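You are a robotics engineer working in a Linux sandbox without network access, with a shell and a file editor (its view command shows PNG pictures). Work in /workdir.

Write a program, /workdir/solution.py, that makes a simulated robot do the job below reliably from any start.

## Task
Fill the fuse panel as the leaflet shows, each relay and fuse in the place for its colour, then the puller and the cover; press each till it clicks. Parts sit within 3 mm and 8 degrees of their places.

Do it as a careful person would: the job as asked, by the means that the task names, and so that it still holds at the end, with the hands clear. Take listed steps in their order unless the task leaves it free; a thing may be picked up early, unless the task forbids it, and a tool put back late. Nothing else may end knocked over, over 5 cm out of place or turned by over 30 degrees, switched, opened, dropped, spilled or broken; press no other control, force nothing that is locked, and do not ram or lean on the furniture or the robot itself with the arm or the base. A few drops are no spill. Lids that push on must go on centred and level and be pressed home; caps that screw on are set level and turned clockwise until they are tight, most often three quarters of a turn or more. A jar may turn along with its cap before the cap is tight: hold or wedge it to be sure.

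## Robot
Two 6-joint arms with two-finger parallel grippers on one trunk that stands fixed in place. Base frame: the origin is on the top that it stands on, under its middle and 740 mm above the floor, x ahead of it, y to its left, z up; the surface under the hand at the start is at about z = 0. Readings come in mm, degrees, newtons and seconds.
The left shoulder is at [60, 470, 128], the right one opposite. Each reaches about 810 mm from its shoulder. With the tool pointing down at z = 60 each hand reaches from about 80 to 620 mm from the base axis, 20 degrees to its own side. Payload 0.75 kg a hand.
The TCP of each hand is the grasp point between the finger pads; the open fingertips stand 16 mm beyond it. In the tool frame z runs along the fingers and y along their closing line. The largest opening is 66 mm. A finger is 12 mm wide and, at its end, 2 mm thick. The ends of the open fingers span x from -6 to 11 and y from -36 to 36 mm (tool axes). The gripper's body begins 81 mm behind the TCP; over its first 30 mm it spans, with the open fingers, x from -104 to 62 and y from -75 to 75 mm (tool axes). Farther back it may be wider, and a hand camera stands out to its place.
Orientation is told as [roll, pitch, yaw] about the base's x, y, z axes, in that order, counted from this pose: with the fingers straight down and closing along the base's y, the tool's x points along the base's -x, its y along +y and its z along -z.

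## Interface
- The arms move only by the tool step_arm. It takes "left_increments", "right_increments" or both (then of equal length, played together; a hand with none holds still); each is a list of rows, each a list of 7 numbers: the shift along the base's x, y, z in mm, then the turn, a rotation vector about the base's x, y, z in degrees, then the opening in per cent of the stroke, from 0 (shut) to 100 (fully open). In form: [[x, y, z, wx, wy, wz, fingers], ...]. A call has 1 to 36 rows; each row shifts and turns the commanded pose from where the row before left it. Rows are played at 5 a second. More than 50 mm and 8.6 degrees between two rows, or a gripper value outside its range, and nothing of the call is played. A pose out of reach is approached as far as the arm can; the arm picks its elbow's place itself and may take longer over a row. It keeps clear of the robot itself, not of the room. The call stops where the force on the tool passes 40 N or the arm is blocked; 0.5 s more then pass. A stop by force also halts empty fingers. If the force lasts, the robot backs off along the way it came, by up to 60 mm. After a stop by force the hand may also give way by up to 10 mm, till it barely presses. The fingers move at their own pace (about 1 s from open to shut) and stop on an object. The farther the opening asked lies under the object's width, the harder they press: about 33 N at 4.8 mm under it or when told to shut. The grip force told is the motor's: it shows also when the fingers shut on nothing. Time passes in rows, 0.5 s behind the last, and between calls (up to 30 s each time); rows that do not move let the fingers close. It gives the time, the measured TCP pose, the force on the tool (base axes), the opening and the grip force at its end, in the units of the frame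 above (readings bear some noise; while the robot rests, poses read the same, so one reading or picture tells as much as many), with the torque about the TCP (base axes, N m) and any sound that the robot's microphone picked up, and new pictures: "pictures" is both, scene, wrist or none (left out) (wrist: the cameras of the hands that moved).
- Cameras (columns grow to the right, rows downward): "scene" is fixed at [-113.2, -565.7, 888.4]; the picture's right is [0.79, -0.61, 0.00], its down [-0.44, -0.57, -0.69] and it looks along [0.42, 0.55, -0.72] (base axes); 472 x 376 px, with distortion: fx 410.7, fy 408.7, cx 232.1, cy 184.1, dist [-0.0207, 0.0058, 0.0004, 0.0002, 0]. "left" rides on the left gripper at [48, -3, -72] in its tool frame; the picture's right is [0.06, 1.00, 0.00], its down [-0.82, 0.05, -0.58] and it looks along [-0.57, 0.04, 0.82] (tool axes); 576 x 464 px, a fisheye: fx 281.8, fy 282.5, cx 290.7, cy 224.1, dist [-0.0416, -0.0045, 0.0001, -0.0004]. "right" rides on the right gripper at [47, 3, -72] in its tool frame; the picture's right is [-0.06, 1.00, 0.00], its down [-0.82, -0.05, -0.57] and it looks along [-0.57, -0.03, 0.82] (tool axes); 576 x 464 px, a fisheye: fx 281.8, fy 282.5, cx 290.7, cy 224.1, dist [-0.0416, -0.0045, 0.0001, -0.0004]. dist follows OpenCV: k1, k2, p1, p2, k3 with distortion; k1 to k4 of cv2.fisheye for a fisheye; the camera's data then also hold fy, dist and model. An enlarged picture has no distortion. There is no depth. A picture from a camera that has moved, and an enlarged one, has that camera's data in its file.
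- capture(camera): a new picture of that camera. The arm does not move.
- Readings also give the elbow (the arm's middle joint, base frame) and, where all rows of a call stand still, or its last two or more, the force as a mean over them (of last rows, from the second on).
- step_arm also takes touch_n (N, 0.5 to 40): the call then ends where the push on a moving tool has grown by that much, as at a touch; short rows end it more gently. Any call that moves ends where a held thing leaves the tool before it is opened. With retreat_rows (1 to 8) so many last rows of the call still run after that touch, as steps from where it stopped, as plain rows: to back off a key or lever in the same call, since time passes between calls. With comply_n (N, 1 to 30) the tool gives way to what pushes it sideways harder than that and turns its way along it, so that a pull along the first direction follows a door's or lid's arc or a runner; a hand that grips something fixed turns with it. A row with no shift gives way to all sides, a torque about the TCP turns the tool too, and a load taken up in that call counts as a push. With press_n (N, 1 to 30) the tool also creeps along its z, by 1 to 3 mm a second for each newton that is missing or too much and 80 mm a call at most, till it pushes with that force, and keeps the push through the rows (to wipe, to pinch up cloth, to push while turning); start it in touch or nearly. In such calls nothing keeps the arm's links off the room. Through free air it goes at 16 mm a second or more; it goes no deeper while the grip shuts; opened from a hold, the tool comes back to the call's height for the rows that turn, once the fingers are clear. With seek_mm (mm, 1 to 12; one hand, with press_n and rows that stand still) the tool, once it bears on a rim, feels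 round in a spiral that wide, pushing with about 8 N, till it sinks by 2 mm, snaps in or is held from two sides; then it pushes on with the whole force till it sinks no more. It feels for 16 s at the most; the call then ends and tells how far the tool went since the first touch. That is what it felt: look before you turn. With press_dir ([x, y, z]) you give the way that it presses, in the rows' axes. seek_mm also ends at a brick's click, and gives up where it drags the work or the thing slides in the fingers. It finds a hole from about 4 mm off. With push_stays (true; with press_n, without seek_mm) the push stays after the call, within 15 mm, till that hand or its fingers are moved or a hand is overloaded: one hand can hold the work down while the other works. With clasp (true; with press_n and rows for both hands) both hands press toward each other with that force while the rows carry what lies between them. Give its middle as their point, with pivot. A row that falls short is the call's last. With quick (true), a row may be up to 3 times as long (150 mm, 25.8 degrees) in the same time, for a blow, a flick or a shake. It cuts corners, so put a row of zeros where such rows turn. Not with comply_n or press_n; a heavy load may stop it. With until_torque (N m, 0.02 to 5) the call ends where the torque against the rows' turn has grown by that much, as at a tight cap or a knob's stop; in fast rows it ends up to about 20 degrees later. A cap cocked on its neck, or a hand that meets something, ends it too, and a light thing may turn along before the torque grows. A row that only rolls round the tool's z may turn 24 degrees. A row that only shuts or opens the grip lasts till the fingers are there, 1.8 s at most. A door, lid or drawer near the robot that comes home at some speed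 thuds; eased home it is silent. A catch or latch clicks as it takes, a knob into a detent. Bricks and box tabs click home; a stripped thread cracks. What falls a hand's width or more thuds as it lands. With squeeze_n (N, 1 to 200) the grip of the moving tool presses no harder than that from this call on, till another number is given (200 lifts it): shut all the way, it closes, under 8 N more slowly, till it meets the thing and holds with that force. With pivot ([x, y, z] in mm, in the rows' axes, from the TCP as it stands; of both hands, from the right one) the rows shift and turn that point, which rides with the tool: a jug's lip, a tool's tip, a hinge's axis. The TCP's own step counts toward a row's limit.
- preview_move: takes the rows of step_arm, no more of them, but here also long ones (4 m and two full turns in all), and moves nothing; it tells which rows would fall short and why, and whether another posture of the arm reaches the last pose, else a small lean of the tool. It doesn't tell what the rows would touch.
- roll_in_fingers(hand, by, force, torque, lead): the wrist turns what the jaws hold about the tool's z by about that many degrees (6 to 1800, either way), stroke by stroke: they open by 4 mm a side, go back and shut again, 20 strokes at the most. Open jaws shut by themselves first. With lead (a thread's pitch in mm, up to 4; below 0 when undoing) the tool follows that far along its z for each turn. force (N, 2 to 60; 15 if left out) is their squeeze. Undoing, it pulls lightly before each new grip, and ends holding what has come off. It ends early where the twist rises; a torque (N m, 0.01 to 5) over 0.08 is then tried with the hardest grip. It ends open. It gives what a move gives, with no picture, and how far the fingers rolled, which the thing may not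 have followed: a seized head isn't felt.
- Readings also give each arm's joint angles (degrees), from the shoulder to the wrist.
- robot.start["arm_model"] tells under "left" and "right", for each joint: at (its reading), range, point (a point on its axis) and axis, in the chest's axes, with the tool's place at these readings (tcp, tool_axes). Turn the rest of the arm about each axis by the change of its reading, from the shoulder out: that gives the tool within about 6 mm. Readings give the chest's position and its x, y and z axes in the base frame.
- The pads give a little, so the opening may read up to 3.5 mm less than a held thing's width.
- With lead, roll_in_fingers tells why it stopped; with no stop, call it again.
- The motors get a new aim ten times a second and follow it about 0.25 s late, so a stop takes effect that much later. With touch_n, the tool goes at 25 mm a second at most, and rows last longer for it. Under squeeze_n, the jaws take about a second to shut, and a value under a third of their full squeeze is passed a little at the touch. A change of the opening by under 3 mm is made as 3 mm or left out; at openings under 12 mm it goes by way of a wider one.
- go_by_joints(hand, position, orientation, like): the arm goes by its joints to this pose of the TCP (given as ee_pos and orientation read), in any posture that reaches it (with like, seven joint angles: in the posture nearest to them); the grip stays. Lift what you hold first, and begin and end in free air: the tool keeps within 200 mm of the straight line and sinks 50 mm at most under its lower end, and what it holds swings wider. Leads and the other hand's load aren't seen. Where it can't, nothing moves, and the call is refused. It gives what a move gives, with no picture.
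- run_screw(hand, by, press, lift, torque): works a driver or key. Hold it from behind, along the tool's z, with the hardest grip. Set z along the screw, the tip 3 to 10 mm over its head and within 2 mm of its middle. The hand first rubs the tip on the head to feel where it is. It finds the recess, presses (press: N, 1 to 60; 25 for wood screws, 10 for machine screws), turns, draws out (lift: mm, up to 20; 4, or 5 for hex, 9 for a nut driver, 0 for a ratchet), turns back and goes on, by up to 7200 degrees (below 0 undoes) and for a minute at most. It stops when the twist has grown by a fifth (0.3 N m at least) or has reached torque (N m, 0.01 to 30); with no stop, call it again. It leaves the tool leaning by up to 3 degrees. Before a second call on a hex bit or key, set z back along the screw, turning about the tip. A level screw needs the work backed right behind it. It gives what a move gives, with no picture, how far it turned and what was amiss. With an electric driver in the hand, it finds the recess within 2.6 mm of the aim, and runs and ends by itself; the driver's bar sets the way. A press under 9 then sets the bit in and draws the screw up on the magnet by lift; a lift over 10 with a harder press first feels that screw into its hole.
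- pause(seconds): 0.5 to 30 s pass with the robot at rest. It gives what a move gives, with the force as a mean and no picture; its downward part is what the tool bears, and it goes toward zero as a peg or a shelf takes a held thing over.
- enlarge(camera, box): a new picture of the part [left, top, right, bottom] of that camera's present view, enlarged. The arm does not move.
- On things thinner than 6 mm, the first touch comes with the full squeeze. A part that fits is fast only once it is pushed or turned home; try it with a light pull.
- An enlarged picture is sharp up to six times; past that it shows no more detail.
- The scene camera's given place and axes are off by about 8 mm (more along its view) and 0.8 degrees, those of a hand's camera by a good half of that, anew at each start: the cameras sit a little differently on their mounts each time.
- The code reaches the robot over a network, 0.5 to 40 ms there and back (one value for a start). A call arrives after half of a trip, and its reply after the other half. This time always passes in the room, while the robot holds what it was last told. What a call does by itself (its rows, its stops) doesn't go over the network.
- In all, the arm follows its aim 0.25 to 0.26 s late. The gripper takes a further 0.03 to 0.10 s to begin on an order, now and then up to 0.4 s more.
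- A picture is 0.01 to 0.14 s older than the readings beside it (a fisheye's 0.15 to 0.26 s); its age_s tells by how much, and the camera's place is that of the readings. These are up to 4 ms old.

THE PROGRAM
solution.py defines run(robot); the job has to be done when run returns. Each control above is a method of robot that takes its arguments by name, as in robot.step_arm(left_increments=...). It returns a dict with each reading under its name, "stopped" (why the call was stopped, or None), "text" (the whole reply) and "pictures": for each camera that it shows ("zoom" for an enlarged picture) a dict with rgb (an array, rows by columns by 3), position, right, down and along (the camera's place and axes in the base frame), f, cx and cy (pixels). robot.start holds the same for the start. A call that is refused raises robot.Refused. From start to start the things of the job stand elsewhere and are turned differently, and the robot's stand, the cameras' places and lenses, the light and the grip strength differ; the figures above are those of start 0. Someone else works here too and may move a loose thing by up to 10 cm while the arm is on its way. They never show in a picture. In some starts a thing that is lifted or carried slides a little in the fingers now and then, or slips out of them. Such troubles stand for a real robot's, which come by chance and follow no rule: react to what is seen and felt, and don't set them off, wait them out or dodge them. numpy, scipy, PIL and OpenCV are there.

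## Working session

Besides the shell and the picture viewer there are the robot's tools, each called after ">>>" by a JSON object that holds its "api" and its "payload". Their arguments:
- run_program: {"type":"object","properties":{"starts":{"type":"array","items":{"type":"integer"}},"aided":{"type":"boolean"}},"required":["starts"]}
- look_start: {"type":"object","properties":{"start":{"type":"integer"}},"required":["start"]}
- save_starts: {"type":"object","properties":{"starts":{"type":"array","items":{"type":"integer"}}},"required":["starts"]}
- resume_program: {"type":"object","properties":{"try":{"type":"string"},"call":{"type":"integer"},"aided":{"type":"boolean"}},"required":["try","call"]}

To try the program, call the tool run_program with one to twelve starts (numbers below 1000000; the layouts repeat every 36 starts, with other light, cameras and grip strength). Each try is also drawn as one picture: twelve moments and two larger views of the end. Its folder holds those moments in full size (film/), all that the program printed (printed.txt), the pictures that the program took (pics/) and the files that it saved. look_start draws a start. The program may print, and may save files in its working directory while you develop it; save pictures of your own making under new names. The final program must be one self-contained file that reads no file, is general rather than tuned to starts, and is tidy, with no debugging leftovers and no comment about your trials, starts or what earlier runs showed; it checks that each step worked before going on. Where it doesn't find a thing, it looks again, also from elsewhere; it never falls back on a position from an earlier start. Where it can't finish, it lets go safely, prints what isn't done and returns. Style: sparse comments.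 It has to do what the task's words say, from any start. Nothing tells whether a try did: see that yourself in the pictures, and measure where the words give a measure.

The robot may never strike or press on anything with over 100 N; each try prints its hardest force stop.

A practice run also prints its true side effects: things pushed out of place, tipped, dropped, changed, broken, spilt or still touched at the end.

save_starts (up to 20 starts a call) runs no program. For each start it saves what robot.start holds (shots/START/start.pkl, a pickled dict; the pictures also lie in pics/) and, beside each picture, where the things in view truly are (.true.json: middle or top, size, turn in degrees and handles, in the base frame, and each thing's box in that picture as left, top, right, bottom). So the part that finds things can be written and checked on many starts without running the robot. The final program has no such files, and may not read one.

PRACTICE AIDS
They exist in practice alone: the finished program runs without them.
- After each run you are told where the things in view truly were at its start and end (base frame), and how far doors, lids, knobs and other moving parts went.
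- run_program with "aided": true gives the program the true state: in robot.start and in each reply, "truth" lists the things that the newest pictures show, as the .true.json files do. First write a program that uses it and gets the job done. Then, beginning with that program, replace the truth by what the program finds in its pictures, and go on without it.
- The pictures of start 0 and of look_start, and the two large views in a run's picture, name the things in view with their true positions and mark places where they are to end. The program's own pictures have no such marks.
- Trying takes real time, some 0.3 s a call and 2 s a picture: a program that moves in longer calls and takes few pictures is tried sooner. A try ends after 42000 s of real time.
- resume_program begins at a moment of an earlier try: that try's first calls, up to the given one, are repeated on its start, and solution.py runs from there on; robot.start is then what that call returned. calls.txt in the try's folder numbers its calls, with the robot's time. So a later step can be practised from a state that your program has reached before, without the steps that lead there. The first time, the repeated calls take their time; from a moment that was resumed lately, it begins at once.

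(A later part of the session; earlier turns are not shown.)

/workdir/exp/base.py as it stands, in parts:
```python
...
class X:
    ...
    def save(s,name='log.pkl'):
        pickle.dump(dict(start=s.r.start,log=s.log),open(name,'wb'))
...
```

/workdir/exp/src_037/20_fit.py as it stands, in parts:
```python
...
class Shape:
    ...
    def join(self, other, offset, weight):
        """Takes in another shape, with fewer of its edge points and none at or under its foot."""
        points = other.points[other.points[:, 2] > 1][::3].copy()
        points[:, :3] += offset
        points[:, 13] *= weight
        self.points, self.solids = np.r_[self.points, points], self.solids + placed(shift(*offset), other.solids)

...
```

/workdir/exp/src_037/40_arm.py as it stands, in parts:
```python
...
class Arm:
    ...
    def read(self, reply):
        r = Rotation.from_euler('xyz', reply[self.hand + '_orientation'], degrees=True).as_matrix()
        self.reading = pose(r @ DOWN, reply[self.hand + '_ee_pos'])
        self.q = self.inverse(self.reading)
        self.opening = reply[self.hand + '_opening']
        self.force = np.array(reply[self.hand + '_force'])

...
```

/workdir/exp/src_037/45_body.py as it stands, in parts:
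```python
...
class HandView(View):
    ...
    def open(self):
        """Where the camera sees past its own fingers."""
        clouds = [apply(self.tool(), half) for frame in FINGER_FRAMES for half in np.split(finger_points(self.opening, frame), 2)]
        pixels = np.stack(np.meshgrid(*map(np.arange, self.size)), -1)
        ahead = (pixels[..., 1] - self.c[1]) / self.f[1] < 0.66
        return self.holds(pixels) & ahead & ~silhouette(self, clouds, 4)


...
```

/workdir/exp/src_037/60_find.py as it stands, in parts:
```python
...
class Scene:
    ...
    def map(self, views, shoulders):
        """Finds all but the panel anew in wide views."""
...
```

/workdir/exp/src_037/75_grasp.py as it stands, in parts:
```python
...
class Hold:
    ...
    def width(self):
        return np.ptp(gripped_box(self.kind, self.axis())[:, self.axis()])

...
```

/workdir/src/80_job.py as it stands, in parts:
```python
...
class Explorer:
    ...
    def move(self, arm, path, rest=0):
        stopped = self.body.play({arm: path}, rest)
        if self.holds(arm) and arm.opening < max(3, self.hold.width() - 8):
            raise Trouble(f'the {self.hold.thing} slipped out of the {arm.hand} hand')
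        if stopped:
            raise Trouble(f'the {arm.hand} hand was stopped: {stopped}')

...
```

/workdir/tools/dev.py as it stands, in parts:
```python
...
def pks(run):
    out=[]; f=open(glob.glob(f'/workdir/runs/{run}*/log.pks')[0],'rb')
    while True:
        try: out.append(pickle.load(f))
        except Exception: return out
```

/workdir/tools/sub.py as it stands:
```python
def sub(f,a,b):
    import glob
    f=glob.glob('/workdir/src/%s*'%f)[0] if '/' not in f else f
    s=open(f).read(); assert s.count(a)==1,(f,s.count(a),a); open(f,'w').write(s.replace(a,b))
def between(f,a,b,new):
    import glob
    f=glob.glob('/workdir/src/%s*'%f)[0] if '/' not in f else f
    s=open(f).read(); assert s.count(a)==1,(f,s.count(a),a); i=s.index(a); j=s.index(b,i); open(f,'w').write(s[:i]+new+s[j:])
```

>>> {"api": "run_program", "payload": {"starts": [118,86,87,88,89,91]}}

```text
start 118: the program ran to its end; ended at 1343 s after 922 calls; force stops 0; side effects: none; picture: runs/037_start118/film.png
truly, at the start (base frame, mm): cube relay middle [202.0, -80.0, 14.0], turned 72.0 degrees; cube relay middle [466.0, -68.0, 14.0], turned 61.0 degrees; cube relay middle [433.0, -243.0, 14.0], turned 129.0 degrees; slim relay middle [196.0, 18.0, 8.0], turned -129.0 degrees; slim relay middle [204.0, -147.0, 8.0], turned -67.0 degrees; maxi fuse middle [472.0, 242.0, 4.0], turned -41.0 degrees; maxi fuse middle [404.0, 115.0, 4.0], turned 9.0 degrees; maxi fuse middle [439.0, -153.0, 4.0], turned -158.0 degrees; maxi fuse middle [121.0, 62.0, 4.0], turned -169.0 degrees; maxi fuse middle [405.0, -30.0, 4.0], turned 98.0 degrees; maxi fuse middle [270.0, 103.0, 12.0], turned -158.0 degrees; maxi fuse middle [202.0, 245.0, 4.0], turned -77.0 degrees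; maxi fuse middle [466.0, 88.0, 4.0], turned 52.0 degrees; fuse puller middle [275.0, -308.0, 25.0], turned -112.0 degrees; panel cover middle [363.0, 425.0, 38.0], turned 179.0 degrees; spare fuse middle [325.0, 168.0, 21.0], turned -90.0 degrees
truly, at the end (base frame, mm): cube relay middle [343.0, 57.0, 52.0], turned -90.0 degrees; cube relay middle [343.0, 18.0, 52.0], turned -90.0 degrees; cube relay middle [343.0, -21.0, 53.0], turned -90.0 degrees; slim relay middle [343.0, -53.0, 52.0], turned -91.0 degrees; slim relay middle [343.0, -78.0, 53.0], turned -90.0 degrees; maxi fuse middle [289.0, 62.0, 50.0], turned 90.0 degrees; maxi fuse middle [289.0, 40.0, 50.0], turned 90.0 degrees; maxi fuse middle [289.0, 18.0, 50.0], turned -90.0 degrees; maxi fuse middle [289.0, -92.0, 50.0], turned -90.0 degrees; maxi fuse middle [289.0, -26.0, 50.0], turned -90.0 degrees; maxi fuse middle [289.0, -48.0, 50.0], turned -90.0 degrees; maxi fuse middle [289.0, -70.0, 50.0], turned 90.0 degrees; maxi fuse middle [289.0, -4.0, 50.0], turned 90.0 degrees; fuse puller middle [343.0, -100.0, 53.0], turned -91.0 degrees; panel cover middle [315.0, -15.0, 62.0], turned -90.0 degrees; relay carrier middle [232.0, -262.0, 8.0], turned -113.0 degrees
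yellow fuse: the fingers missed it
yellow fuse: the left hand was stopped: left hand out of reach, approached as far as the arm can
the yellow fuse slipped out of the left hand
yellow fuse: the fingers missed it
yellow fuse: the yellow fuse slipped out of the left hand
the yellow fuse slipped out of the left hand
yellow fuse: it does not lie as expected
yellow fuse: the yellow fuse slipped out of the left hand
the yellow fuse slipped out of the left hand

start 86: the program ran to its end; ended at 1143 s after 822 calls; force stops 0; side effects: none; picture: runs/037_start86/film.png
truly, at the start (base frame, mm): cube relay middle [462.0, 29.0, 14.0], turned -105.0 degrees; cube relay middle [208.0, -81.0, 14.0], turned -168.0 degrees; cube relay middle [395.0, -82.0, 17.0], turned -20.0 degrees; slim relay middle [338.0, -288.0, 8.0], turned -104.0 degrees; slim relay middle [220.0, -212.0, 8.0], turned 88.0 degrees; maxi fuse middle [167.0, 51.0, 4.0], turned -49.0 degrees; maxi fuse middle [159.0, 181.0, 4.0], turned -19.0 degrees; maxi fuse middle [414.0, 5.0, 4.0], turned 18.0 degrees; maxi fuse middle [216.0, 379.0, 4.0], turned -75.0 degrees; maxi fuse middle [422.0, 154.0, 4.0], turned -46.0 degrees; maxi fuse middle [464.0, 145.0, 4.0], turned -50.0 degrees; maxi fuse middle [468.0, 232.0, 4.0], turned -32.0 degrees; maxi fuse middle [457.0, 92.0, 4.0], turned 82.0 degrees; fuse puller middle [381.0, -206.0, 25.0], turned -90.0 degrees; panel cover middle [424.0, 436.0, 38.0], turned 132.0 degrees; spare fuse middle [325.0, 218.0, 21.0], turned -90.0 degrees
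truly, at the end (base frame, mm): cube relay middle [343.0, 29.0, 52.0], turned -90.0 degrees; cube relay middle [343.0, 68.0, 52.0], turned -90.0 degrees; cube relay middle [343.0, 107.0, 52.0], turned -90.0 degrees; slim relay middle [343.0, -3.0, 52.0], turned -90.0 degrees; slim relay middle [343.0, -28.0, 52.0], turned -90.0 degrees; maxi fuse middle [289.0, 112.0, 50.0], turned 90.0 degrees; maxi fuse middle [289.0, 2.0, 50.0], turned 90.0 degrees; maxi fuse middle [289.0, 68.0, 50.0], turned 90.0 degrees; maxi fuse middle [289.0, -42.0, 50.0], turned 90.0 degrees; maxi fuse middle [289.0, 24.0, 50.0], turned 90.0 degrees; maxi fuse middle [289.0, 90.0, 50.0], turned -90.0 degrees; maxi fuse middle [289.0, -20.0, 50.0], turned 90.0 degrees; maxi fuse middle [289.0, 46.0, 50.0], turned -90.0 degrees; fuse puller middle [343.0, -50.0, 53.0], turned 90.0 degrees; panel cover middle [315.0, 35.0, 62.0], turned -90.0 degrees; filter element middle [255.0, -420.0, 31.0], turned -90.0 degrees
yellow fuse: it does not lie as expected

start 87: the program ran to its end; ended at 1199 s after 770 calls; force stops 0; side effects: none; picture: runs/037_start87/film.png
truly, at the start (base frame, mm): cube relay middle [448.0, 120.0, 14.0], turned 97.0 degrees; cube relay middle [156.0, 4.0, 14.0], turned 59.0 degrees; cube relay middle [457.0, -209.0, 14.0], turned 154.0 degrees; slim relay middle [171.0, -108.0, 8.0], turned -123.0 degrees; slim relay middle [89.0, -191.0, 8.0], turned -155.0 degrees; maxi fuse middle [452.0, 189.0, 4.0], turned -137.0 degrees; maxi fuse middle [188.0, 211.0, 4.0], turned 57.0 degrees; maxi fuse middle [423.0, 43.0, 4.0], turned 157.0 degrees; maxi fuse middle [313.0, 128.0, 4.0], turned -13.0 degrees; maxi fuse middle [432.0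, -21.0, 4.0], turned 73.0 degrees; maxi fuse middle [447.0, -79.0, 4.0], turned 71.0 degrees; maxi fuse middle [167.0, 301.0, 4.0], turned 142.0 degrees; maxi fuse middle [228.0, -7.0, 4.0], turned 7.0 degrees; fuse puller middle [381.0, -256.0, 25.0], turned -90.0 degrees; panel cover middle [391.0, 390.0, 38.0], turned 174.0 degrees; spare fuse middle [325.0, 168.0, 21.0], turned -90.0 degrees
truly, at the end (base frame, mm): cube relay middle [343.0, 57.0, 52.0], turned -90.0 degrees; cube relay middle [343.0, 18.0, 52.0], turned -90.0 degrees; cube relay middle [343.0, -21.0, 52.0], turned -90.0 degrees; slim relay middle [343.0, -53.0, 52.0], turned -89.0 degrees; slim relay middle [343.0, -78.0, 52.0], turned -89.0 degrees; maxi fuse middle [289.0, 62.0, 50.0], turned -90.0 degrees; maxi fuse middle [289.0, -48.0, 50.0], turned 90.0 degrees; maxi fuse middle [289.0, 18.0, 50.0], turned -90.0 degrees; maxi fuse middle [289.0, -4.0, 50.0], turned 90.0 degrees; maxi fuse middle [289.0, -26.0, 50.0], turned 90.0 degrees; maxi fuse middle [289.0, 40.0, 50.0], turned 90.0 degrees; maxi fuse middle [289.0, -70.0, 50.0], turned -90.0 degrees; maxi fuse middle [289.0, -92.0, 50.0], turned 90.0 degrees; fuse puller middle [343.0, -100.0, 53.0], turned -90.0 degrees; panel cover middle [315.0, -15.0, 62.0], turned -90.0 degrees; filter element middle [255.0, -470.0, 31.0], turned -90.0 degrees

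start 88: the program ran to its end; ended at 1206 s after 828 calls; force stops 0; side effects: none; picture: runs/037_start88/film.png
truly, at the start (base frame, mm): cube relay middle [188.0, 159.0, 14.0], turned -65.0 degrees; cube relay middle [453.0, 29.0, 14.0], turned -30.0 degrees; cube relay middle [360.0, -37.0, 14.0], turned -87.0 degrees; slim relay middle [188.0, 17.0, 8.0], turned -158.0 degrees; slim relay middle [326.0, -198.0, 8.0], turned 65.0 degrees; maxi fuse middle [107.0, 254.0, 4.0], turned -42.0 degrees; maxi fuse middle [168.0, 102.0, 4.0], turned -166.0 degrees; maxi fuse middle [444.0, 119.0, 4.0], turned -109.0 degrees; maxi fuse middle [460.0, 205.0, 4.0], turned -172.0 degrees; maxi fuse middle [415.0, 253.0, 4.0], turned 177.0 degrees; maxi fuse middle [270.0, 272.0, 8.0], turned -83.0 degrees; maxi fuse middle [194.0, 297.0, 4.0], turned 128.0 degrees; maxi fuse middle [451.0, 384.0, 4.0], turned -62.0 degrees; fuse puller middle [375.0, -162.0, 25.0], turned -97.0 degrees; panel cover middle [469.0, 555.0, 38.0], turned 2.0 degrees; filter cap middle [365.0, -300.0, 47.0], turned -90.0 degrees
truly, at the end (base frame, mm): cube relay middle [343.0, 207.0, 52.0], turned -90.0 degrees; cube relay middle [343.0, 168.0, 52.0], turned -90.0 degrees; cube relay middle [343.0, 129.0, 52.0], turned -90.0 degrees; slim relay middle [343.0, 97.0, 53.0], turned -90.0 degrees; slim relay middle [343.0, 72.0, 52.0], turned -91.0 degrees; maxi fuse middle [289.0, 212.0, 50.0], turned 90.0 degrees; maxi fuse middle [289.0, 190.0, 50.0], turned -90.0 degrees; maxi fuse middle [289.0, 168.0, 50.0], turned -90.0 degrees; maxi fuse middle [289.0, 146.0, 50.0], turned -90.0 degrees; maxi fuse middle [289.0, 124.0, 50.0], turned -90.0 degrees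; maxi fuse middle [289.0, 102.0, 50.0], turned 90.0 degrees; maxi fuse middle [289.0, 80.0, 50.0], turned -90.0 degrees; maxi fuse middle [289.0, 58.0, 50.0], turned 90.0 degrees; fuse puller middle [343.0, 50.0, 53.0], turned 90.0 degrees; panel cover middle [315.0, 135.0, 62.0], turned -90.0 degrees; filter element middle [255.0, -320.0, 31.0], turned -90.0 degrees
black cube: it does not lie as expected

start 89: the program ran to its end; ended at 1267 s after 847 calls; force stops 0; side effects: none; picture: runs/037_start89/film.png
truly, at the start (base frame, mm): cube relay middle [342.0, 2.0, 19.0], turned -95.0 degrees; cube relay middle [477.0, 112.0, 14.0], turned 171.0 degrees; cube relay middle [265.0, 270.0, 18.0], turned 90.0 degrees; slim relay middle [479.0, -14.0, 8.0], turned -178.0 degrees; slim relay middle [179.0, -141.0, 8.0], turned 135.0 degrees; maxi fuse middle [425.0, 379.0, 4.0], turned -5.0 degrees; maxi fuse middle [206.0, 5.0, 4.0], turned -108.0 degrees; maxi fuse middle [404.0, 31.0, 4.0], turned 120.0 degrees; maxi fuse middle [161.0, 290.0, 4.0], turned -46.0 degrees; maxi fuse middle [185.0, 201.0, 4.0], turned 139.0 degrees; maxi fuse middle [427.0, 210.0, 4.0], turned -143.0 degrees; maxi fuse middle [418.0, 129.0, 4.0], turned -78.0 degrees; maxi fuse middle [368.0, 275.0, 6.0], turned 51.0 degrees; fuse puller middle [386.0, -111.0, 25.0], turned -90.0 degrees; panel cover middle [316.0, 544.0, 38.0], turned -9.0 degrees; relay carrier middle [330.0, -85.0, 8.0], turned -90.0 degrees
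truly, at the end (base frame, mm): cube relay middle [343.0, 207.0, 52.0], turned -90.0 degrees; cube relay middle [343.0, 168.0, 52.0], turned -90.0 degrees; cube relay middle [343.0, 129.0, 52.0], turned -89.0 degrees; slim relay middle [343.0, 97.0, 53.0], turned -90.0 degrees; slim relay middle [343.0, 72.0, 52.0], turned -90.0 degrees; maxi fuse middle [289.0, 80.0, 50.0], turned 90.0 degrees; maxi fuse middle [289.0, 190.0, 50.0], turned -90.0 degrees; maxi fuse middle [289.0, 168.0, 50.0], turned -90.0 degrees; maxi fuse middle [289.0, 58.0, 50.0], turned 90.0 degrees; maxi fuse middle [289.0, 124.0, 50.0], turned -90.0 degrees; maxi fuse middle [289.0, 102.0, 50.0], turned -90.0 degrees; maxi fuse middle [289.0, 212.0, 50.0], turned 90.0 degrees; maxi fuse middle [289.0, 146.0, 51.0], turned -90.0 degrees; fuse puller middle [343.0, 50.0, 53.0], turned -90.0 degrees; panel cover middle [315.0, 135.0, 62.0], turned -90.0 degrees; filter element middle [255.0, -320.0, 31.0], turned -90.0 degrees

start 91: the program ran to its end; ended at 1138 s after 785 calls; force stops 0; side effects: none; picture: runs/037_start91/film.png
truly, at the start (base frame, mm): cube relay middle [374.0, 131.0, 14.0], turned 106.0 degrees; cube relay middle [111.0, -58.0, 14.0], turned 154.0 degrees; cube relay middle [399.0, -120.0, 15.0], turned 15.0 degrees; slim relay middle [130.0, 32.0, 8.0], turned -57.0 degrees; slim relay middle [117.0, 138.0, 8.0], turned -100.0 degrees; maxi fuse middle [381.0, 307.0, 4.0], turned 15.0 degrees; maxi fuse middle [65.0, 210.0, 4.0], turned 113.0 degrees; maxi fuse middle [347.0, 229.0, 4.0], turned 91.0 degrees; maxi fuse middle [405.0, 187.0, 4.0], turned -97.0 degrees; maxi fuse middle [131.0, 219.0, 4.0], turned 168.0 degrees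; maxi fuse middle [119.0, 319.0, 4.0], turned 178.0 degrees; maxi fuse middle [360.0, 8.0, 4.0], turned 8.0 degrees; maxi fuse middle [381.0, 349.0, 4.0], turned -76.0 degrees; fuse puller middle [344.0, -178.0, 25.0], turned -97.0 degrees; panel cover middle [321.0, 495.0, 38.0], turned -102.0 degrees; filter cap middle [315.0, -350.0, 47.0], turned -90.0 degrees
truly, at the end (base frame, mm): cube relay middle [293.0, 79.0, 53.0], turned -91.0 degrees; cube relay middle [293.0, 118.0, 53.0], turned -90.0 degrees; cube relay middle [293.0, 157.0, 53.0], turned -90.0 degrees; slim relay middle [293.0, 47.0, 53.0], turned -91.0 degrees; slim relay middle [293.0, 22.0, 52.0], turned -90.0 degrees; maxi fuse middle [239.0, 30.0, 50.0], turned 90.0 degrees; maxi fuse middle [239.0, 140.0, 50.0], turned -90.0 degrees; maxi fuse middle [239.0, 118.0, 50.0], turned -90.0 degrees; maxi fuse middle [239.0, 96.0, 50.0], turned -90.0 degrees; maxi fuse middle [239.0, 74.0, 50.0], turned -90.0 degrees; maxi fuse middle [239.0, 52.0, 50.0], turned -90.0 degrees; maxi fuse middle [239.0, 162.0, 50.0], turned -90.0 degrees; maxi fuse middle [239.0, 8.0, 50.0], turned 90.0 degrees; fuse puller middle [293.0, 0.0, 53.0], turned -90.0 degrees; panel cover middle [265.0, 85.0, 62.0], turned 90.0 degrees; filter cap middle [315.0, -350.0, 47.0], turned -90.0 degrees
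```

```bash
cd /workdir; grep -v "fit sight\|line_up\|fit hand_over\|fit pullers\|recover\|push\|examine\|seen\|fit " runs/037_start118/trace.txt | cut -c1-112 | awk '/INSTALL (6|10) /{p=1} /INSTALL (7|11) /{p=0} p' | head -60; grep -c "press home" runs/037_*/trace.txt | tr '\n' ' '; python3 - <<'E'
from PIL import Image
im=Image.open('/workdir/runs/037_start118/film.png'); print(im.size)
w,h=im.size
im.crop((0,int(h*0.55),w,h)).convert('RGB').save('/workdir/v/a.jpg',quality=88)
E
```

```text
[384] INSTALL 6 ('fuse', 'yellow') t=599 real=466 wait=412
[387]   pick yellow[276, 106, 10]0.83 left axis 2 open+10 tilt 0 skew 0
[393]     grip left 0.0 39.3 10.2 [ 0.4 -1.2  8.2]
[395] TROUBLE the fingers missed it
[400]   pick yellow[400, 116, 4]0.80 left axis 0 open+6 tilt 30 skew 0
[411]     grip left 0.0 27.6 32.7 [ 5.7 -3.9  0.1]
[413]   hand over at [170.   0. 120.]
[422]     grip right 0.0 7.8 32.3 [-0.9 -5.1  1.9]
[427]   plug in right axis 1 depth 12.1 yaw 1
[442]   plugged True
[589] INSTALL 10 ('fuse', 'yellow') t=896 real=707 wait=641
[593]   pick yellow[276, 107, 10]0.85 left axis 2 open+10 tilt 10 skew 0
[599]     grip left 0.0 32.0 32.6 [ 1.5 -3.1  7.1]
[601]     STOPPED left hand out of reach, approached as far as the arm can
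[601] TROUBLE the left hand was stopped: left hand out of reach, approached as far as the arm can
[602]     grip left 0.0 32.0 33.3 [ 0.9  0.  -2.3]
[604]     STOPPED stopped in row 3 (left hand): the held thing left the tool; the commanded pose is now the meas
[610]   pick yellow[275, 107, 15]0.83 right axis 2 open+16 tilt 18 skew 18
[619]     grip right 0.0 37.4 32.4 [ -2.6 -10.4   2.2]
[621] TROUBLE the fingers missed it
[627]   drag yellow[276, 107, 15]0.83 ('left', 'tilt 0', array([39.8, 23. ,  0. ]))
[630]     grip left 0.0 0.0 25.9 [ 0.4 -0.3  2.7]
[650]   pick yellow[276, 107, 10]0.81 left axis 2 open+10 tilt 20 skew 0
[658]     grip left 0.0 32.0 33.0 [-3.8  7.   2.4]
[659] TROUBLE the yellow fuse slipped out of the left hand
[660]     grip left 0.0 21.1 32.9 [-2.   3.6 -2.3]
[662]     STOPPED stopped in row 3 (left hand): the held thing left the tool; the commanded pose is now the meas
[668]   pick yellow[275, 107, 10]0.74 left axis 2 open+10 tilt 0 skew 0
[670] TROUBLE it does not lie as expected
[675]   pick yellow[277, 107, 14]0.93 left axis 2 open+13 tilt 5 skew 10
[683]     grip left 0.0 32.0 32.7 [ 0.4 -0.8  2.8]
[686] TROUBLE the yellow fuse slipped out of the left hand
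[687]     grip left 0.0 21.6 33.2 [-0.8  3.3 -5.9]
[694]   pick yellow[267, 133, 4]0.93 left axis 2 open+7 tilt 10 skew 15
[700]     grip left 0.0 33.5 9.8 [-0.4 -3.7 10.2]
[702]   set down [190.  -13.7  17.6]
[706]   pick yellow[194, -18, 4]0.90 left axis 0 open+10 tilt 0 skew 0
[712]     grip left 0.0 27.6 33.3 [0.4 2.4 6.1]
[714]   hand over at [210.   0. 120.]
[725]     grip right 0.0 7.8 33.1 [-3.  -5.6  0.3]
[730]   plug in right axis 1 depth 11.1 yaw 1
[746]   plugged True
runs/037_start118/trace.txt:0 runs/037_start86/trace.txt:0 runs/037_start87/trace.txt:0 runs/037_start88/trace.txt:0 runs/037_start89/trace.txt:0 runs/037_start91/trace.txt:0 (1280, 1000)
```

View /workdir/v/a.jpg

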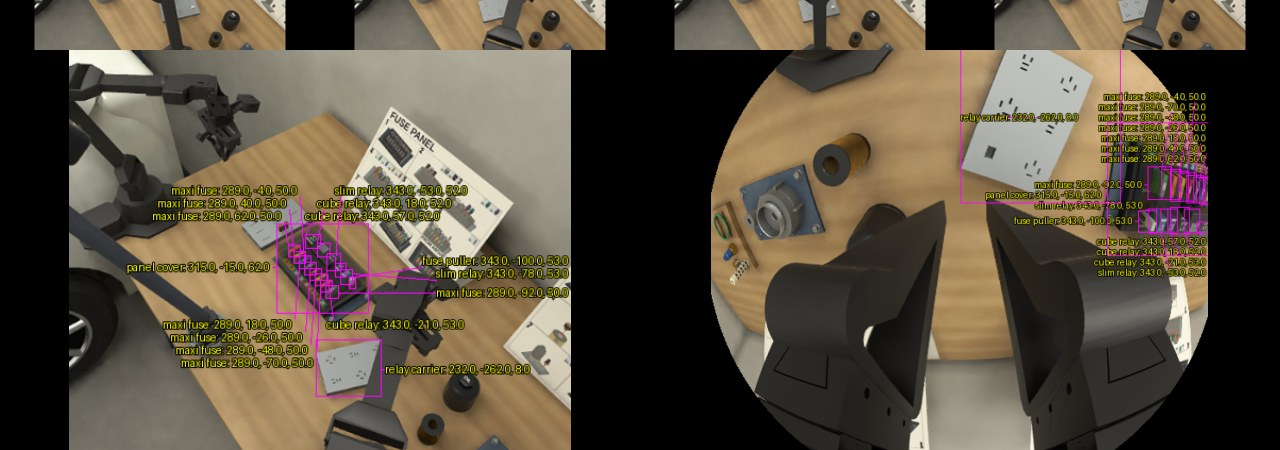

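```bash
cd /workdir; cat exp/l1.py | head -20; cat > exp/s8.py <<'E'
exec(open('/workdir/tools/dev.py').read())
import sys, glob, collections
for d in sorted(glob.glob('/workdir/runs/037_*')+glob.glob('/workdir/runs/031_*')):
    run=d.split('/')[-1]; shut={'left':False,'right':False}; low=[]; n=0
    for i,e in enumerate(pks(run)):
        a,r=e['args'],e['reply']
        if not isinstance(r,dict): continue
        for h in shut:
            if h+'_increments' in a:
                shut[h]=a[h+'_increments'][-1][6]==0
                if shut[h] and h+'_opening' in r and r[h+'_opening']>3:
                    n+=1
                    if r[h+'_grip_force']<7: low.append((i,h[0],r[h+'_opening'],r[h+'_grip_force']))
    print(run,n,low)
E
python3 exp/s8.py 2>&1 | tail -14
```

```text
import sys,pickle,numpy as np
run,a,b=sys.argv[1],int(sys.argv[2]),int(sys.argv[3]); h=sys.argv[4] if len(sys.argv)>4 else 'left'
f=open(f'/workdir/runs/{run}/log.pks','rb'); pickle.load(f)
while True:
    e=pickle.load(f)
    if e['n']>b: break
    if e['n']<a: continue
    r=e['reply']; kw={k:(len(v) if 'incr' in k else np.round(v,1).tolist() if k in('position','orientation') else v) for k,v in e['kw'].items() if k!='like'}
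    print(e['n'],e['name'],kw,r.get(h+'_ee_pos'),r.get(h+'_orientation'),r.get(h+'_force'),r.get(h+'_opening'),r.get(h+'_grip_force'),r.get('stopped'),r.get('heard'))
Traceback (most recent call last):
  File "/workdir/exp/s8.py", line 6, in <module>
    a,r=e['args'],e['reply']
        ~^^^^^^^^
KeyError: 'args'
```

```bash
cd /workdir; sed -i "s/a,r=e\['args'\],e\['reply'\]/a,r=e.get('kw',{}),e.get('reply')/" exp/s8.py; python3 exp/s8.py 2>&1 | tail -14 | cut -c1-200
```

```text
031_start117 219 []
031_start82 184 [(431, 'l', 21.4, 0.0), (700, 'l', 20.6, 0.1), (718, 'l', 18.9, 0.1)]
031_start83 220 []
031_start84 224 []
031_start85 228 []
031_start90 228 []
037_start118 256 []
037_start86 258 []
037_start87 236 []
037_start88 240 []
037_start89 233 []
037_start91 233 []
```

```bash
cd /workdir; python3 - <<'E'
exec(open('tools/sub.py').read())
sub('40',"        self.opening = reply[self.hand + '_opening']\n","        self.opening, self.squeeze = reply[self.hand + '_opening'], reply[self.hand + '_grip_force']\n")
sub('80',"arm.opening < max(3, self.hold.width() - 8):","(arm.opening < 3 or arm.squeeze < 2):")
E
cat > tools/unused.py <<'E'
import ast,re,glob,collections
src=''.join(open(f).read() for f in sorted(glob.glob('/workdir/src/[0-9]*.py'))); t=ast.parse(src)
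loads=collections.Counter(); defs=[]
for n in ast.walk(t):
    if isinstance(n,ast.Name) and isinstance(n.ctx,ast.Load): loads[n.id]+=1
    if isinstance(n,ast.Attribute): 
        if isinstance(n.ctx,ast.Load): loads[n.attr]+=1
        else: defs.append(n.attr)
    if isinstance(n,(ast.FunctionDef,ast.ClassDef)): defs.append(n.name)
    if isinstance(n,(ast.Import,ast.ImportFrom)): defs+=[a.asname or a.name for a in n.names]
for n in t.body:
    if isinstance(n,ast.Assign): defs+=[x.id for tg in n.targets for x in ast.walk(tg) if isinstance(x,ast.Name)]
print('unused',sorted({d for d in defs if not loads[d] and not d.startswith('__')}))
for f in ast.walk(t):
    if isinstance(f,ast.FunctionDef):
        st={x.id for x in ast.walk(f) if isinstance(x,ast.Name) and isinstance(x.ctx,ast.Store)}|{a.arg for a in f.args.args}
        ld={x.id for x in ast.walk(f) if isinstance(x,ast.Name) and isinstance(x.ctx,ast.Load)}
        if st-ld-{'_','self'}: print('local',f.name,st-ld-{'_','self'})
L=src.split('\n'); print('lines',len(L),'>120:',sum(len(l)>120 for l in L),'>130:',sum(len(l)>130 for l in L),'max',max(map(len,L)))
E
python3 tools/unused.py; which black ruff autopep8 yapf pyflakes; cat src/10_math* src/20_fit*
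```

```text
unused ['run']
local blobs {'count'}
local add {'k'}
lines 2343 >120: 55 >130: 11 max 142
"""Fills the fuse panel: relays, fuses, puller, cover.

One hand lifts a part off the bench, the other takes it over by its top and plugs it in. All places
come from the hand cameras, by fitting the known shapes to the edges in their pictures.
Units: mm, radians, N. A pose is a 4 x 4 matrix; a twist is (shift, rotation vector).
"""
import contextlib
import functools
import itertools

import cv2
import numpy as np
from scipy.linalg import block_diag
from scipy.spatial import ConvexHull
from scipy.spatial.transform import Rotation

HANDS = ('left', 'right')
DEG = np.pi / 180
EX, EY, EZ = np.eye(3)


class Trouble(Exception):
    """A step did not work out and may be tried again."""


class Unfinished(Exception):
    """The job cannot be finished."""


# ---------------------------------------------------------------- poses

def unit(v):
    v = np.asarray(v, float)
    return v / (np.linalg.norm(v, axis=-1, keepdims=True) + 1e-12)


def cross_matrix(v):
    return np.array([[0, -v[2], v[1]], [v[2], 0, -v[0]], [-v[1], v[0], 0]])


def rot(w):
    angle = np.sqrt(np.dot(w, w))
    if angle < 1e-12:
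        return np.eye(3)
    k = cross_matrix(np.asarray(w) / angle)
    return np.eye(3) + np.sin(angle) * k + (1 - np.cos(angle)) * k @ k


def rotvec(r):
    v = np.array([r[2, 1] - r[1, 2], r[0, 2] - r[2, 0], r[1, 0] - r[0, 1]]) / 2
    sin, cos = np.sqrt(v @ v), (np.trace(r) - 1) / 2
    if cos < -0.99:
        return Rotation.from_matrix(r).as_rotvec()
    return v * np.arctan2(sin, cos) / sin if sin > 1e-12 else v


def pose(r=None, p=(0, 0, 0)):
    t = np.eye(4)
    t[:3, 3] = p
    if r is not None:
        t[:3, :3] = r
    return t


def poses(r, p):
    out = np.zeros(np.broadcast_shapes(r.shape[:-2], p.shape[:-1]) + (4, 4))
    out[..., :3, :3], out[..., :3, 3], out[..., 3, 3] = r, p, 1
    return out


def shift(x=0.0, y=0.0, z=0.0):
    return pose(p=(x, y, z))


def turn(axis, degrees):
    return pose(rot(np.asarray(axis) * degrees * DEG))


def inv(t):
    return pose(t[:3, :3].T, -t[:3, :3].T @ t[:3, 3])


def apply(t, points):
    return np.asarray(points, float) @ t[:3, :3].T + t[:3, 3]


def from_twist(d):
    return pose(rot(d[3:]), d[:3])


def twist(t):
    return np.r_[t[:3, 3], rotvec(t[:3, :3])]


def adjoint(t):
    """Carries a twist from the frame t into its parent."""
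    r = t[:3, :3]
    return np.block([[r, cross_matrix(t[:3, 3]) @ r], [np.zeros((3, 3)), r]])


def axes(z, x):
    """The rotation with this z and an x as near as may be to the given one."""
    z = unit(z)
    x = unit(x - z * np.dot(x, z))
    return np.c_[x, np.cross(z, x), z]


def spread(mm, degrees):
    return np.diag(np.r_[np.broadcast_to(mm, 3), np.broadcast_to(degrees, 3) * DEG] ** 2)


def lean(direction, target=EZ):
    return np.arccos(np.clip(np.dot(direction, target), -1, 1)) / DEG


# ---------------------------------------------------------------- pictures and shape fitting

class View:
    """A picture with its lens, and the pose at which the camera is believed to have stood."""

    def __init__(self, picture, at=None, gain=1.0):
        self.rgb = picture['rgb']
        self.f = np.array([picture['f'], picture.get('fy', picture['f'])], float)
        self.c = np.array([picture['cx'], picture['cy']], float) - 0.5
        self.k = picture['dist'] if picture.get('model') == 'fisheye' else None
        u, _, vt = np.linalg.svd(np.c_[picture['right'], picture['down'], picture['along']])
        self.told = pose(u @ vt, picture['position'])
        self.at = self.told if at is None else at
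        self.size = np.array(self.rgb.shape[1::-1])
        self.smooth = cv2.GaussianBlur((self.rgb * gain).astype(np.float32), (0, 0), 0.7)

    def tones(self):
        """Hue, saturation and value, with light and glare evened out by the look of the bench nearby."""
        small = cv2.resize(self.smooth, None, fx=1 / 6, fy=1 / 6, interpolation=cv2.INTER_AREA)
        hue, sat, value = hsv(small)
        wood = (hue > 24) & (hue < 55) & (sat > 0.32) & (sat < 0.58) & (value > 0.3)
        for reach in (self.f[0] / 20, self.f[0] / 48):
            sums = cv2.GaussianBlur(np.dstack([small, np.ones_like(hue)]) * wood[..., None], (0, 0), reach)
            gain = (BENCH * (sums[..., 3:] + 0.02) / (sums[..., :3] + 0.02 * BENCH)).astype(np.float32)
            wood &= hsv(small * gain)[0] < 40
        return hsv(self.smooth * cv2.resize(gain, tuple(self.size)))

    def bend(self, angle):
        a2, k = angle * angle, self.k
        return 1 + a2 * (k[0] + a2 * (k[1] + a2 * (k[2] + a2 * k[3])))

    def project(self, points):
        v = apply(inv(self.at), points)
        if self.k is None:
            return v[..., :2] / np.maximum(v[..., 2:], 1e-3) * self.f + self.c
        r = np.hypot(v[..., 0], v[..., 1]) + 1e-9
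        angle = np.minimum(np.arctan2(r, v[..., 2]), 1.5)
        return v[..., :2] * (angle * self.bend(angle) / r)[..., None] * self.f + self.c

    def rays(self, pixels):
        m = (np.asarray(pixels, float) - self.c) / self.f
        if self.k is None:
            v = unit(np.concatenate([m, np.ones_like(m[..., :1])], -1))
        else:
            angle = r = np.hypot(m[..., 0], m[..., 1]) + 1e-9
            for _ in range(5):
                angle = r / self.bend(angle)
            v = np.concatenate([m * (np.sin(angle) / r)[..., None], np.cos(angle)[..., None]], -1)
        return v @ self.at[:3, :3].T

    def ground(self, pixels, z=0.0):
        v = self.rays(pixels)
        return self.at[:3, 3] + v * (z - self.at[2, 3]) / np.minimum(v[..., 2:], -1e-3)

    def holds(self, pixels, margin=3):
        ok = ((pixels >= margin) & (pixels <= self.size - 1 - margin)).all(-1)
        if self.k is not None:
            ok &= np.linalg.norm(pixels - self.c, axis=-1) < self.size[0] / 2 - 8 - margin
        return ok

    def sample(self, image, pixels):
        grid = pixels.reshape(len(pixels), -1, 2).astype(np.float32)
        values = cv2.remap(image, grid, None, cv2.INTER_LINEAR, borderMode=cv2.BORDER_REPLICATE)
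        return values.reshape(pixels.shape[:-1] + image.shape[2:])


def box(x, y, z):
    """Lower and upper corner; each span is (from, to), or a width about zero."""
    return np.array([(-s / 2, s / 2) if np.isscalar(s) else sorted(s) for s in (x, y, z)], float).T


def corners(b):
    return np.array(list(itertools.product(*b.T)))


def box_planes(b):
    return np.r_[np.c_[-np.eye(3), b[0]], np.c_[np.eye(3), -b[1]]]


def placed(t, solids):
    """Convex solids are arrays of planes (normal, offset), negative inside."""
    back = inv(t)
    return [planes @ back for planes in solids]


def hidden(points, eye, solids):
    out = np.zeros(len(points), bool)
    for planes in solids:
        start = points @ planes[:, :3].T + planes[:, 3]
        slope = planes[:, :3] @ eye + planes[:, 3] - start
        at = -start / np.where(np.abs(slope) < 1e-9, 1e-9, slope)
        enter = np.where(slope < 0, at, 0).max(1)
        out |= np.maximum(enter, 0) < np.minimum(np.where(slope < 0, 1, at).min(1), 1)
    return out


class Shape:
    """Boxes, and points along those edges that show in pictures."""

    def __init__(self):
        self.boxes, self.solids, self.points = [], [], np.zeros((0, 15))

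    def line(self, a, b, n1, n2, step, radius=0.0, weight=1.0, bright=0):
        """An edge between faces n1 and n2; bright tells whether face n1 is the lighter side."""
        a, b = np.asarray(a, float), np.asarray(b, float)
        length = np.linalg.norm(b - a)
        n = max(1, round(length / step))
        end = min(0.3, (radius + 0.4) / length)
        s = end + (1 - 2 * end) * (np.arange(n) + 0.5) / n
        rest = np.r_[(b - a) / length, n1, n2, radius, weight, bright]
        self.points = np.r_[self.points, np.c_[a + s[:, None] * (b - a), np.tile(rest, (n, 1))]]

    def add(self, b, step=0.0, radius=0.0, weight=1.0, bright=0, rim=None, sides=True, foot=True):
        """A box; with a step also its edges: the upper rim, the upright sides, the foot."""
        self.boxes.append(b)
        self.solids.append(box_planes(b + [[0.1 + 0.3 * radius], [-0.1 - 0.3 * radius]]))
        if not step:
            return
        for (i, j, k), si, sj in itertools.product(((2, 0, 1), (2, 1, 0), (0, 1, 2)), (0, 1), (0, 1)):
            if (i == 0 and not sides) or (i == 2 and si == 0 and not foot) or (i == 2 and si == 1 and rim is False):
                continue
            ends = b.copy()
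            ends[:, i], ends[:, j] = b[si, i], b[sj, j]
            n1, n2 = np.eye(3)[i] * (2 * si - 1), np.eye(3)[j] * (2 * sj - 1)
            self.line(*ends, n1, n2, step, radius, weight, bright if i == 2 and si else 0)

    def mark(self, x, y, z, step, weight=1.0, bright=1):
        """A rectangle printed on a face that looks along z."""
        ring = np.array([[x[0], y[0], z], [x[1], y[0], z], [x[1], y[1], z], [x[0], y[1], z]])
        for a, b in zip(ring, np.roll(ring, -1, 0)):
            self.line(a, b, EZ, unit(unit(np.cross(b - a, EZ)) * 0.01 + EZ), step, 0, weight, bright)

    def join(self, other, offset, weight):
        """Takes in another shape, with fewer of its edge points and none at or under its foot."""
        points = other.points[other.points[:, 2] > 1][::3].copy()
        points[:, :3] += offset
        points[:, 13] *= weight
        self.points, self.solids = np.r_[self.points, points], self.solids + placed(shift(*offset), other.solids)

    def outline(self, eye):
        """The edge points that face the eye, their directions, outward sides, weights and row numbers."""
        p, t, n1, n2, (radius, weight, bright) = *np.split(self.points[:, :12], 4, 1), self.points[:, 12:].T
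        sight = unit(eye - p)
        f1, f2 = (sight * n1).sum(1), (sight * n2).sum(1)
        crease = np.minimum(f1, f2) > 0.08
        out = unit(np.cross(t, sight))
        away = np.where(crease[:, None], n2 - n1, n1 + n2)
        out *= np.sign((out * away).sum(1))[:, None]
        p = p + radius[:, None] * (np.where(crease[:, None], unit(n1 + n2), out) - n1 - n2)
        weight = weight * np.where(crease & (radius > 0), 0.5, 1)
        keep = (np.maximum(f1, f2) > 0.08) & (np.abs((sight * t).sum(1)) < 0.97)
        keep = np.flatnonzero(keep)
        keep = keep[~hidden(p[keep], eye, self.solids)]
        return p[keep], t[keep], out[keep], weight[keep], (bright * (f1 > 0.08))[keep], keep


def edge_profiles(shape, at, view, screens, reach):
    """For each visible edge point: edge strength across it, and how a twist of the shape moves it (px)."""
    eye = view.at[:3, 3]
    p, t, out, weight, bright, index = shape.outline(apply(inv(at), eye))
    world = apply(at, p)
    u = view.project(world)
    keep = view.holds(u) & ~hidden(world, eye, screens)
    p, t, out, weight, bright, index, world, u = (a[keep] for a in (p, t, out, weight, bright, index, world, u))
    if len(p) < 4:
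        return None
    slope = np.stack([view.project(world + 0.05 * at[:3, i]) - u for i in range(3)], -1) / 0.05
    along = unit(np.einsum('nij,nj->ni', slope, t))
    normal = along[:, ::-1] * [1, -1]
    normal *= np.sign(np.einsum('ni,nij,nj->n', normal, slope, out))[:, None]
    pull = np.einsum('ni,nij->nj', normal, slope)
    offsets = np.arange(-2 * reach - 2, 2 * reach + 2.1) / 2
    line = u[:, None] + offsets[None, :, None] * normal[:, None]
    colour = sum(view.sample(view.smooth, line + s * along[:, None]) for s in (-2, -1, 0, 1, 2)) / 5
    step = (colour[:, :-4] - colour[:, 4:]) / (cv2.blur(colour, (25, 1))[:, 2:-2] + 25)
    strength = np.linalg.norm(step, axis=-1) * np.where(bright[:, None] * step.sum(-1) < 0, 0.1, 1)
    strength *= view.holds(line[:, 2:-2], 1)
    return dict(strength=strength, jac=np.c_[pull, np.cross(p, pull)], weight=weight, u=u, normal=normal,
                index=index)


def ridges(strength, floor):
    """Sub-pixel offsets of the local maxima, and how much each counts as an edge."""
    a, b, c = strength[:, :-2], strength[:, 1:-1], strength[:, 2:]
    peak = (b > a) & (b >= c) & (b > floor)
    offset = np.arange(b.shape[1]) - (b.shape[1] - 1) / 2 + np.clip((c - a) / (4 * b - 2 * a - 2 * c + 1e-9), -.5, .5)
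    return offset / 2, np.where(peak, b / (b + 4 * floor), 0)


def search(strength, jac, weight, cov, offset, floor, rng):
    """The twist that lays most points on edges, by sampling from cov and narrowing down."""
    worth = ridges(strength, floor)[1].astype(np.float32)
    middle, rows = (worth.shape[1] - 1) / 2, np.arange(len(worth))[None] * (worth.shape[1] + 2)
    info, mean = np.linalg.inv(cov), -offset
    for count in (3000, 1200, 800, 600, 600):
        width = np.clip(0.25 * np.median(np.sqrt(np.einsum('ni,ij,nj->n', jac, cov, jac))), 0.8, 4)
        soft = np.zeros_like(worth)
        for s in range(-int(4 * width), int(4 * width) + 1):
            moved = np.roll(np.pad(worth, ((0, 0), (20, 20))), s, 1)[:, 20:-20]
            soft = np.maximum(soft, moved * np.float32(np.exp(-(s / 2 / width) ** 2 / 2)))
        soft = np.pad(soft, ((0, 0), (1, 1))).ravel()
        d = mean + rng.standard_normal((count, 6)) @ np.linalg.cholesky(cov).T
        cols = np.clip(np.rint(2 * d @ jac.T + middle).astype(int), -1, worth.shape[1]) + 1
        score = soft[rows + cols] @ weight / weight.sum()
        score -= 0.002 * np.einsum('ni,ij,nj->n', d + offset, info, d + offset)
        best = d[np.argsort(-score)[:25]]
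        mean = best[:5].mean(0)
        cov = 0.8 * (best - mean).T @ (best - mean) / len(best) + 0.05 * cov
    return mean


class Fit:
    """Moves a shape from a guess, uncertain by cov in its own frame, onto the edges in the views."""

    def __init__(self, shape, guess, cov, views, screens=(), floor=0.04, searches=2):
        rng = np.random.default_rng(0)
        self.at, self.share, self.count, self.support, self.score, self.cov = guess, 0.0, 0, -np.inf, 0.0, cov
        info, self.swell = block_diag(np.linalg.inv(cov), 0.04 ** -2), 0.0
        for stage in range(searches + 4):
            offset = twist(inv(guess) @ self.at)
            reach = 5
            if stage < searches:
                scale = 1 if stage == 0 else 0.12
                seen = self.profiles(shape, views, screens, 1)
                if seen is None:
                    return
                sway = np.sqrt(np.einsum('ni,ij,nj->n', seen['jac'], cov * scale, seen['jac']))
                reach = int(np.clip(2.5 * np.percentile(sway, 80), 6, 70))
            seen = self.profiles(shape, views, screens, reach)
            if seen is None:
                return
            if stage < searches:
                few = [seen[key][::1 + len(seen['u']) // 400] for key in ('strength', 'jac', 'weight')]
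                d = search(*few, cov * scale, offset * (stage == 0), floor, rng)
            else:
                d = self.refine(seen, floor, info, offset, (2.5, 2, 1.5) if stage == searches else (1.2, 0.9, 0.7))
            self.at = self.at @ from_twist(d)

    def refine(self, seen, floor, info, offset, widths):
        """The twist onto the nearest edges; a seventh unknown lets the whole outline seem a little wider or slimmer."""
        where, worth = ridges(seen['strength'], floor)
        weight, per_mm = seen['weight'], np.linalg.norm(seen['jac'][:, :3], axis=1)
        jac, offset = np.c_[seen['jac'], per_mm], np.r_[offset, 0]
        d, rows = np.r_[np.zeros(6), self.swell], np.arange(len(jac))
        for width in widths:
            gap = where - (jac @ d)[:, None]
            pick = np.argmax(worth * np.exp(-(gap / (1.5 * width)) ** 2 / 2), 1)
            miss, found = gap[rows, pick], worth[rows, pick]
            w = weight * found / (1 + (miss / width) ** 2) ** 2 / (1 + (0.1 * per_mm) ** 2)
            normal = jac.T * w @ jac + info
            d = d + np.linalg.solve(normal, jac.T @ (w * miss) - info @ (offset + d))
        good = (np.abs(miss) < np.maximum(1.2, 0.22 * per_mm)) & (found > 0)
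        self.share, self.count = weight[good].sum() / weight.sum(), int(good.sum())
        self.score = (weight * found * np.exp(-miss ** 2 / 2)).sum() / weight.sum()
        self.support, self.swell = (self.score - 0.2) * weight.sum(), d[6]
        self.cov, self.seen = np.linalg.inv(normal)[:6, :6], dict(seen, good=good)
        return d[:6]

    def profiles(self, shape, views, screens, reach):
        parts = [edge_profiles(shape, self.at, view, screens, reach) for view in views]
        parts = [dict(p, view=np.full(len(p['u']), i)) for i, p in enumerate(parts) if p]
        return {key: np.concatenate([p[key] for p in parts]) for key in parts[0]} if parts else None

which: no black in (/usr/local/sbin:/usr/local/bin:/usr/sbin:/usr/bin:/sbin:/bin)
which: no ruff in (/usr/local/sbin:/usr/local/bin:/usr/sbin:/usr/bin:/sbin:/bin)
which: no autopep8 in (/usr/local/sbin:/usr/local/bin:/usr/sbin:/usr/bin:/sbin:/bin)
which: no yapf in (/usr/local/sbin:/usr/local/bin:/usr/sbin:/usr/bin:/sbin:/bin)
which: no pyflakes in (/usr/local/sbin:/usr/local/bin:/usr/sbin:/usr/bin:/sbin:/bin)
```

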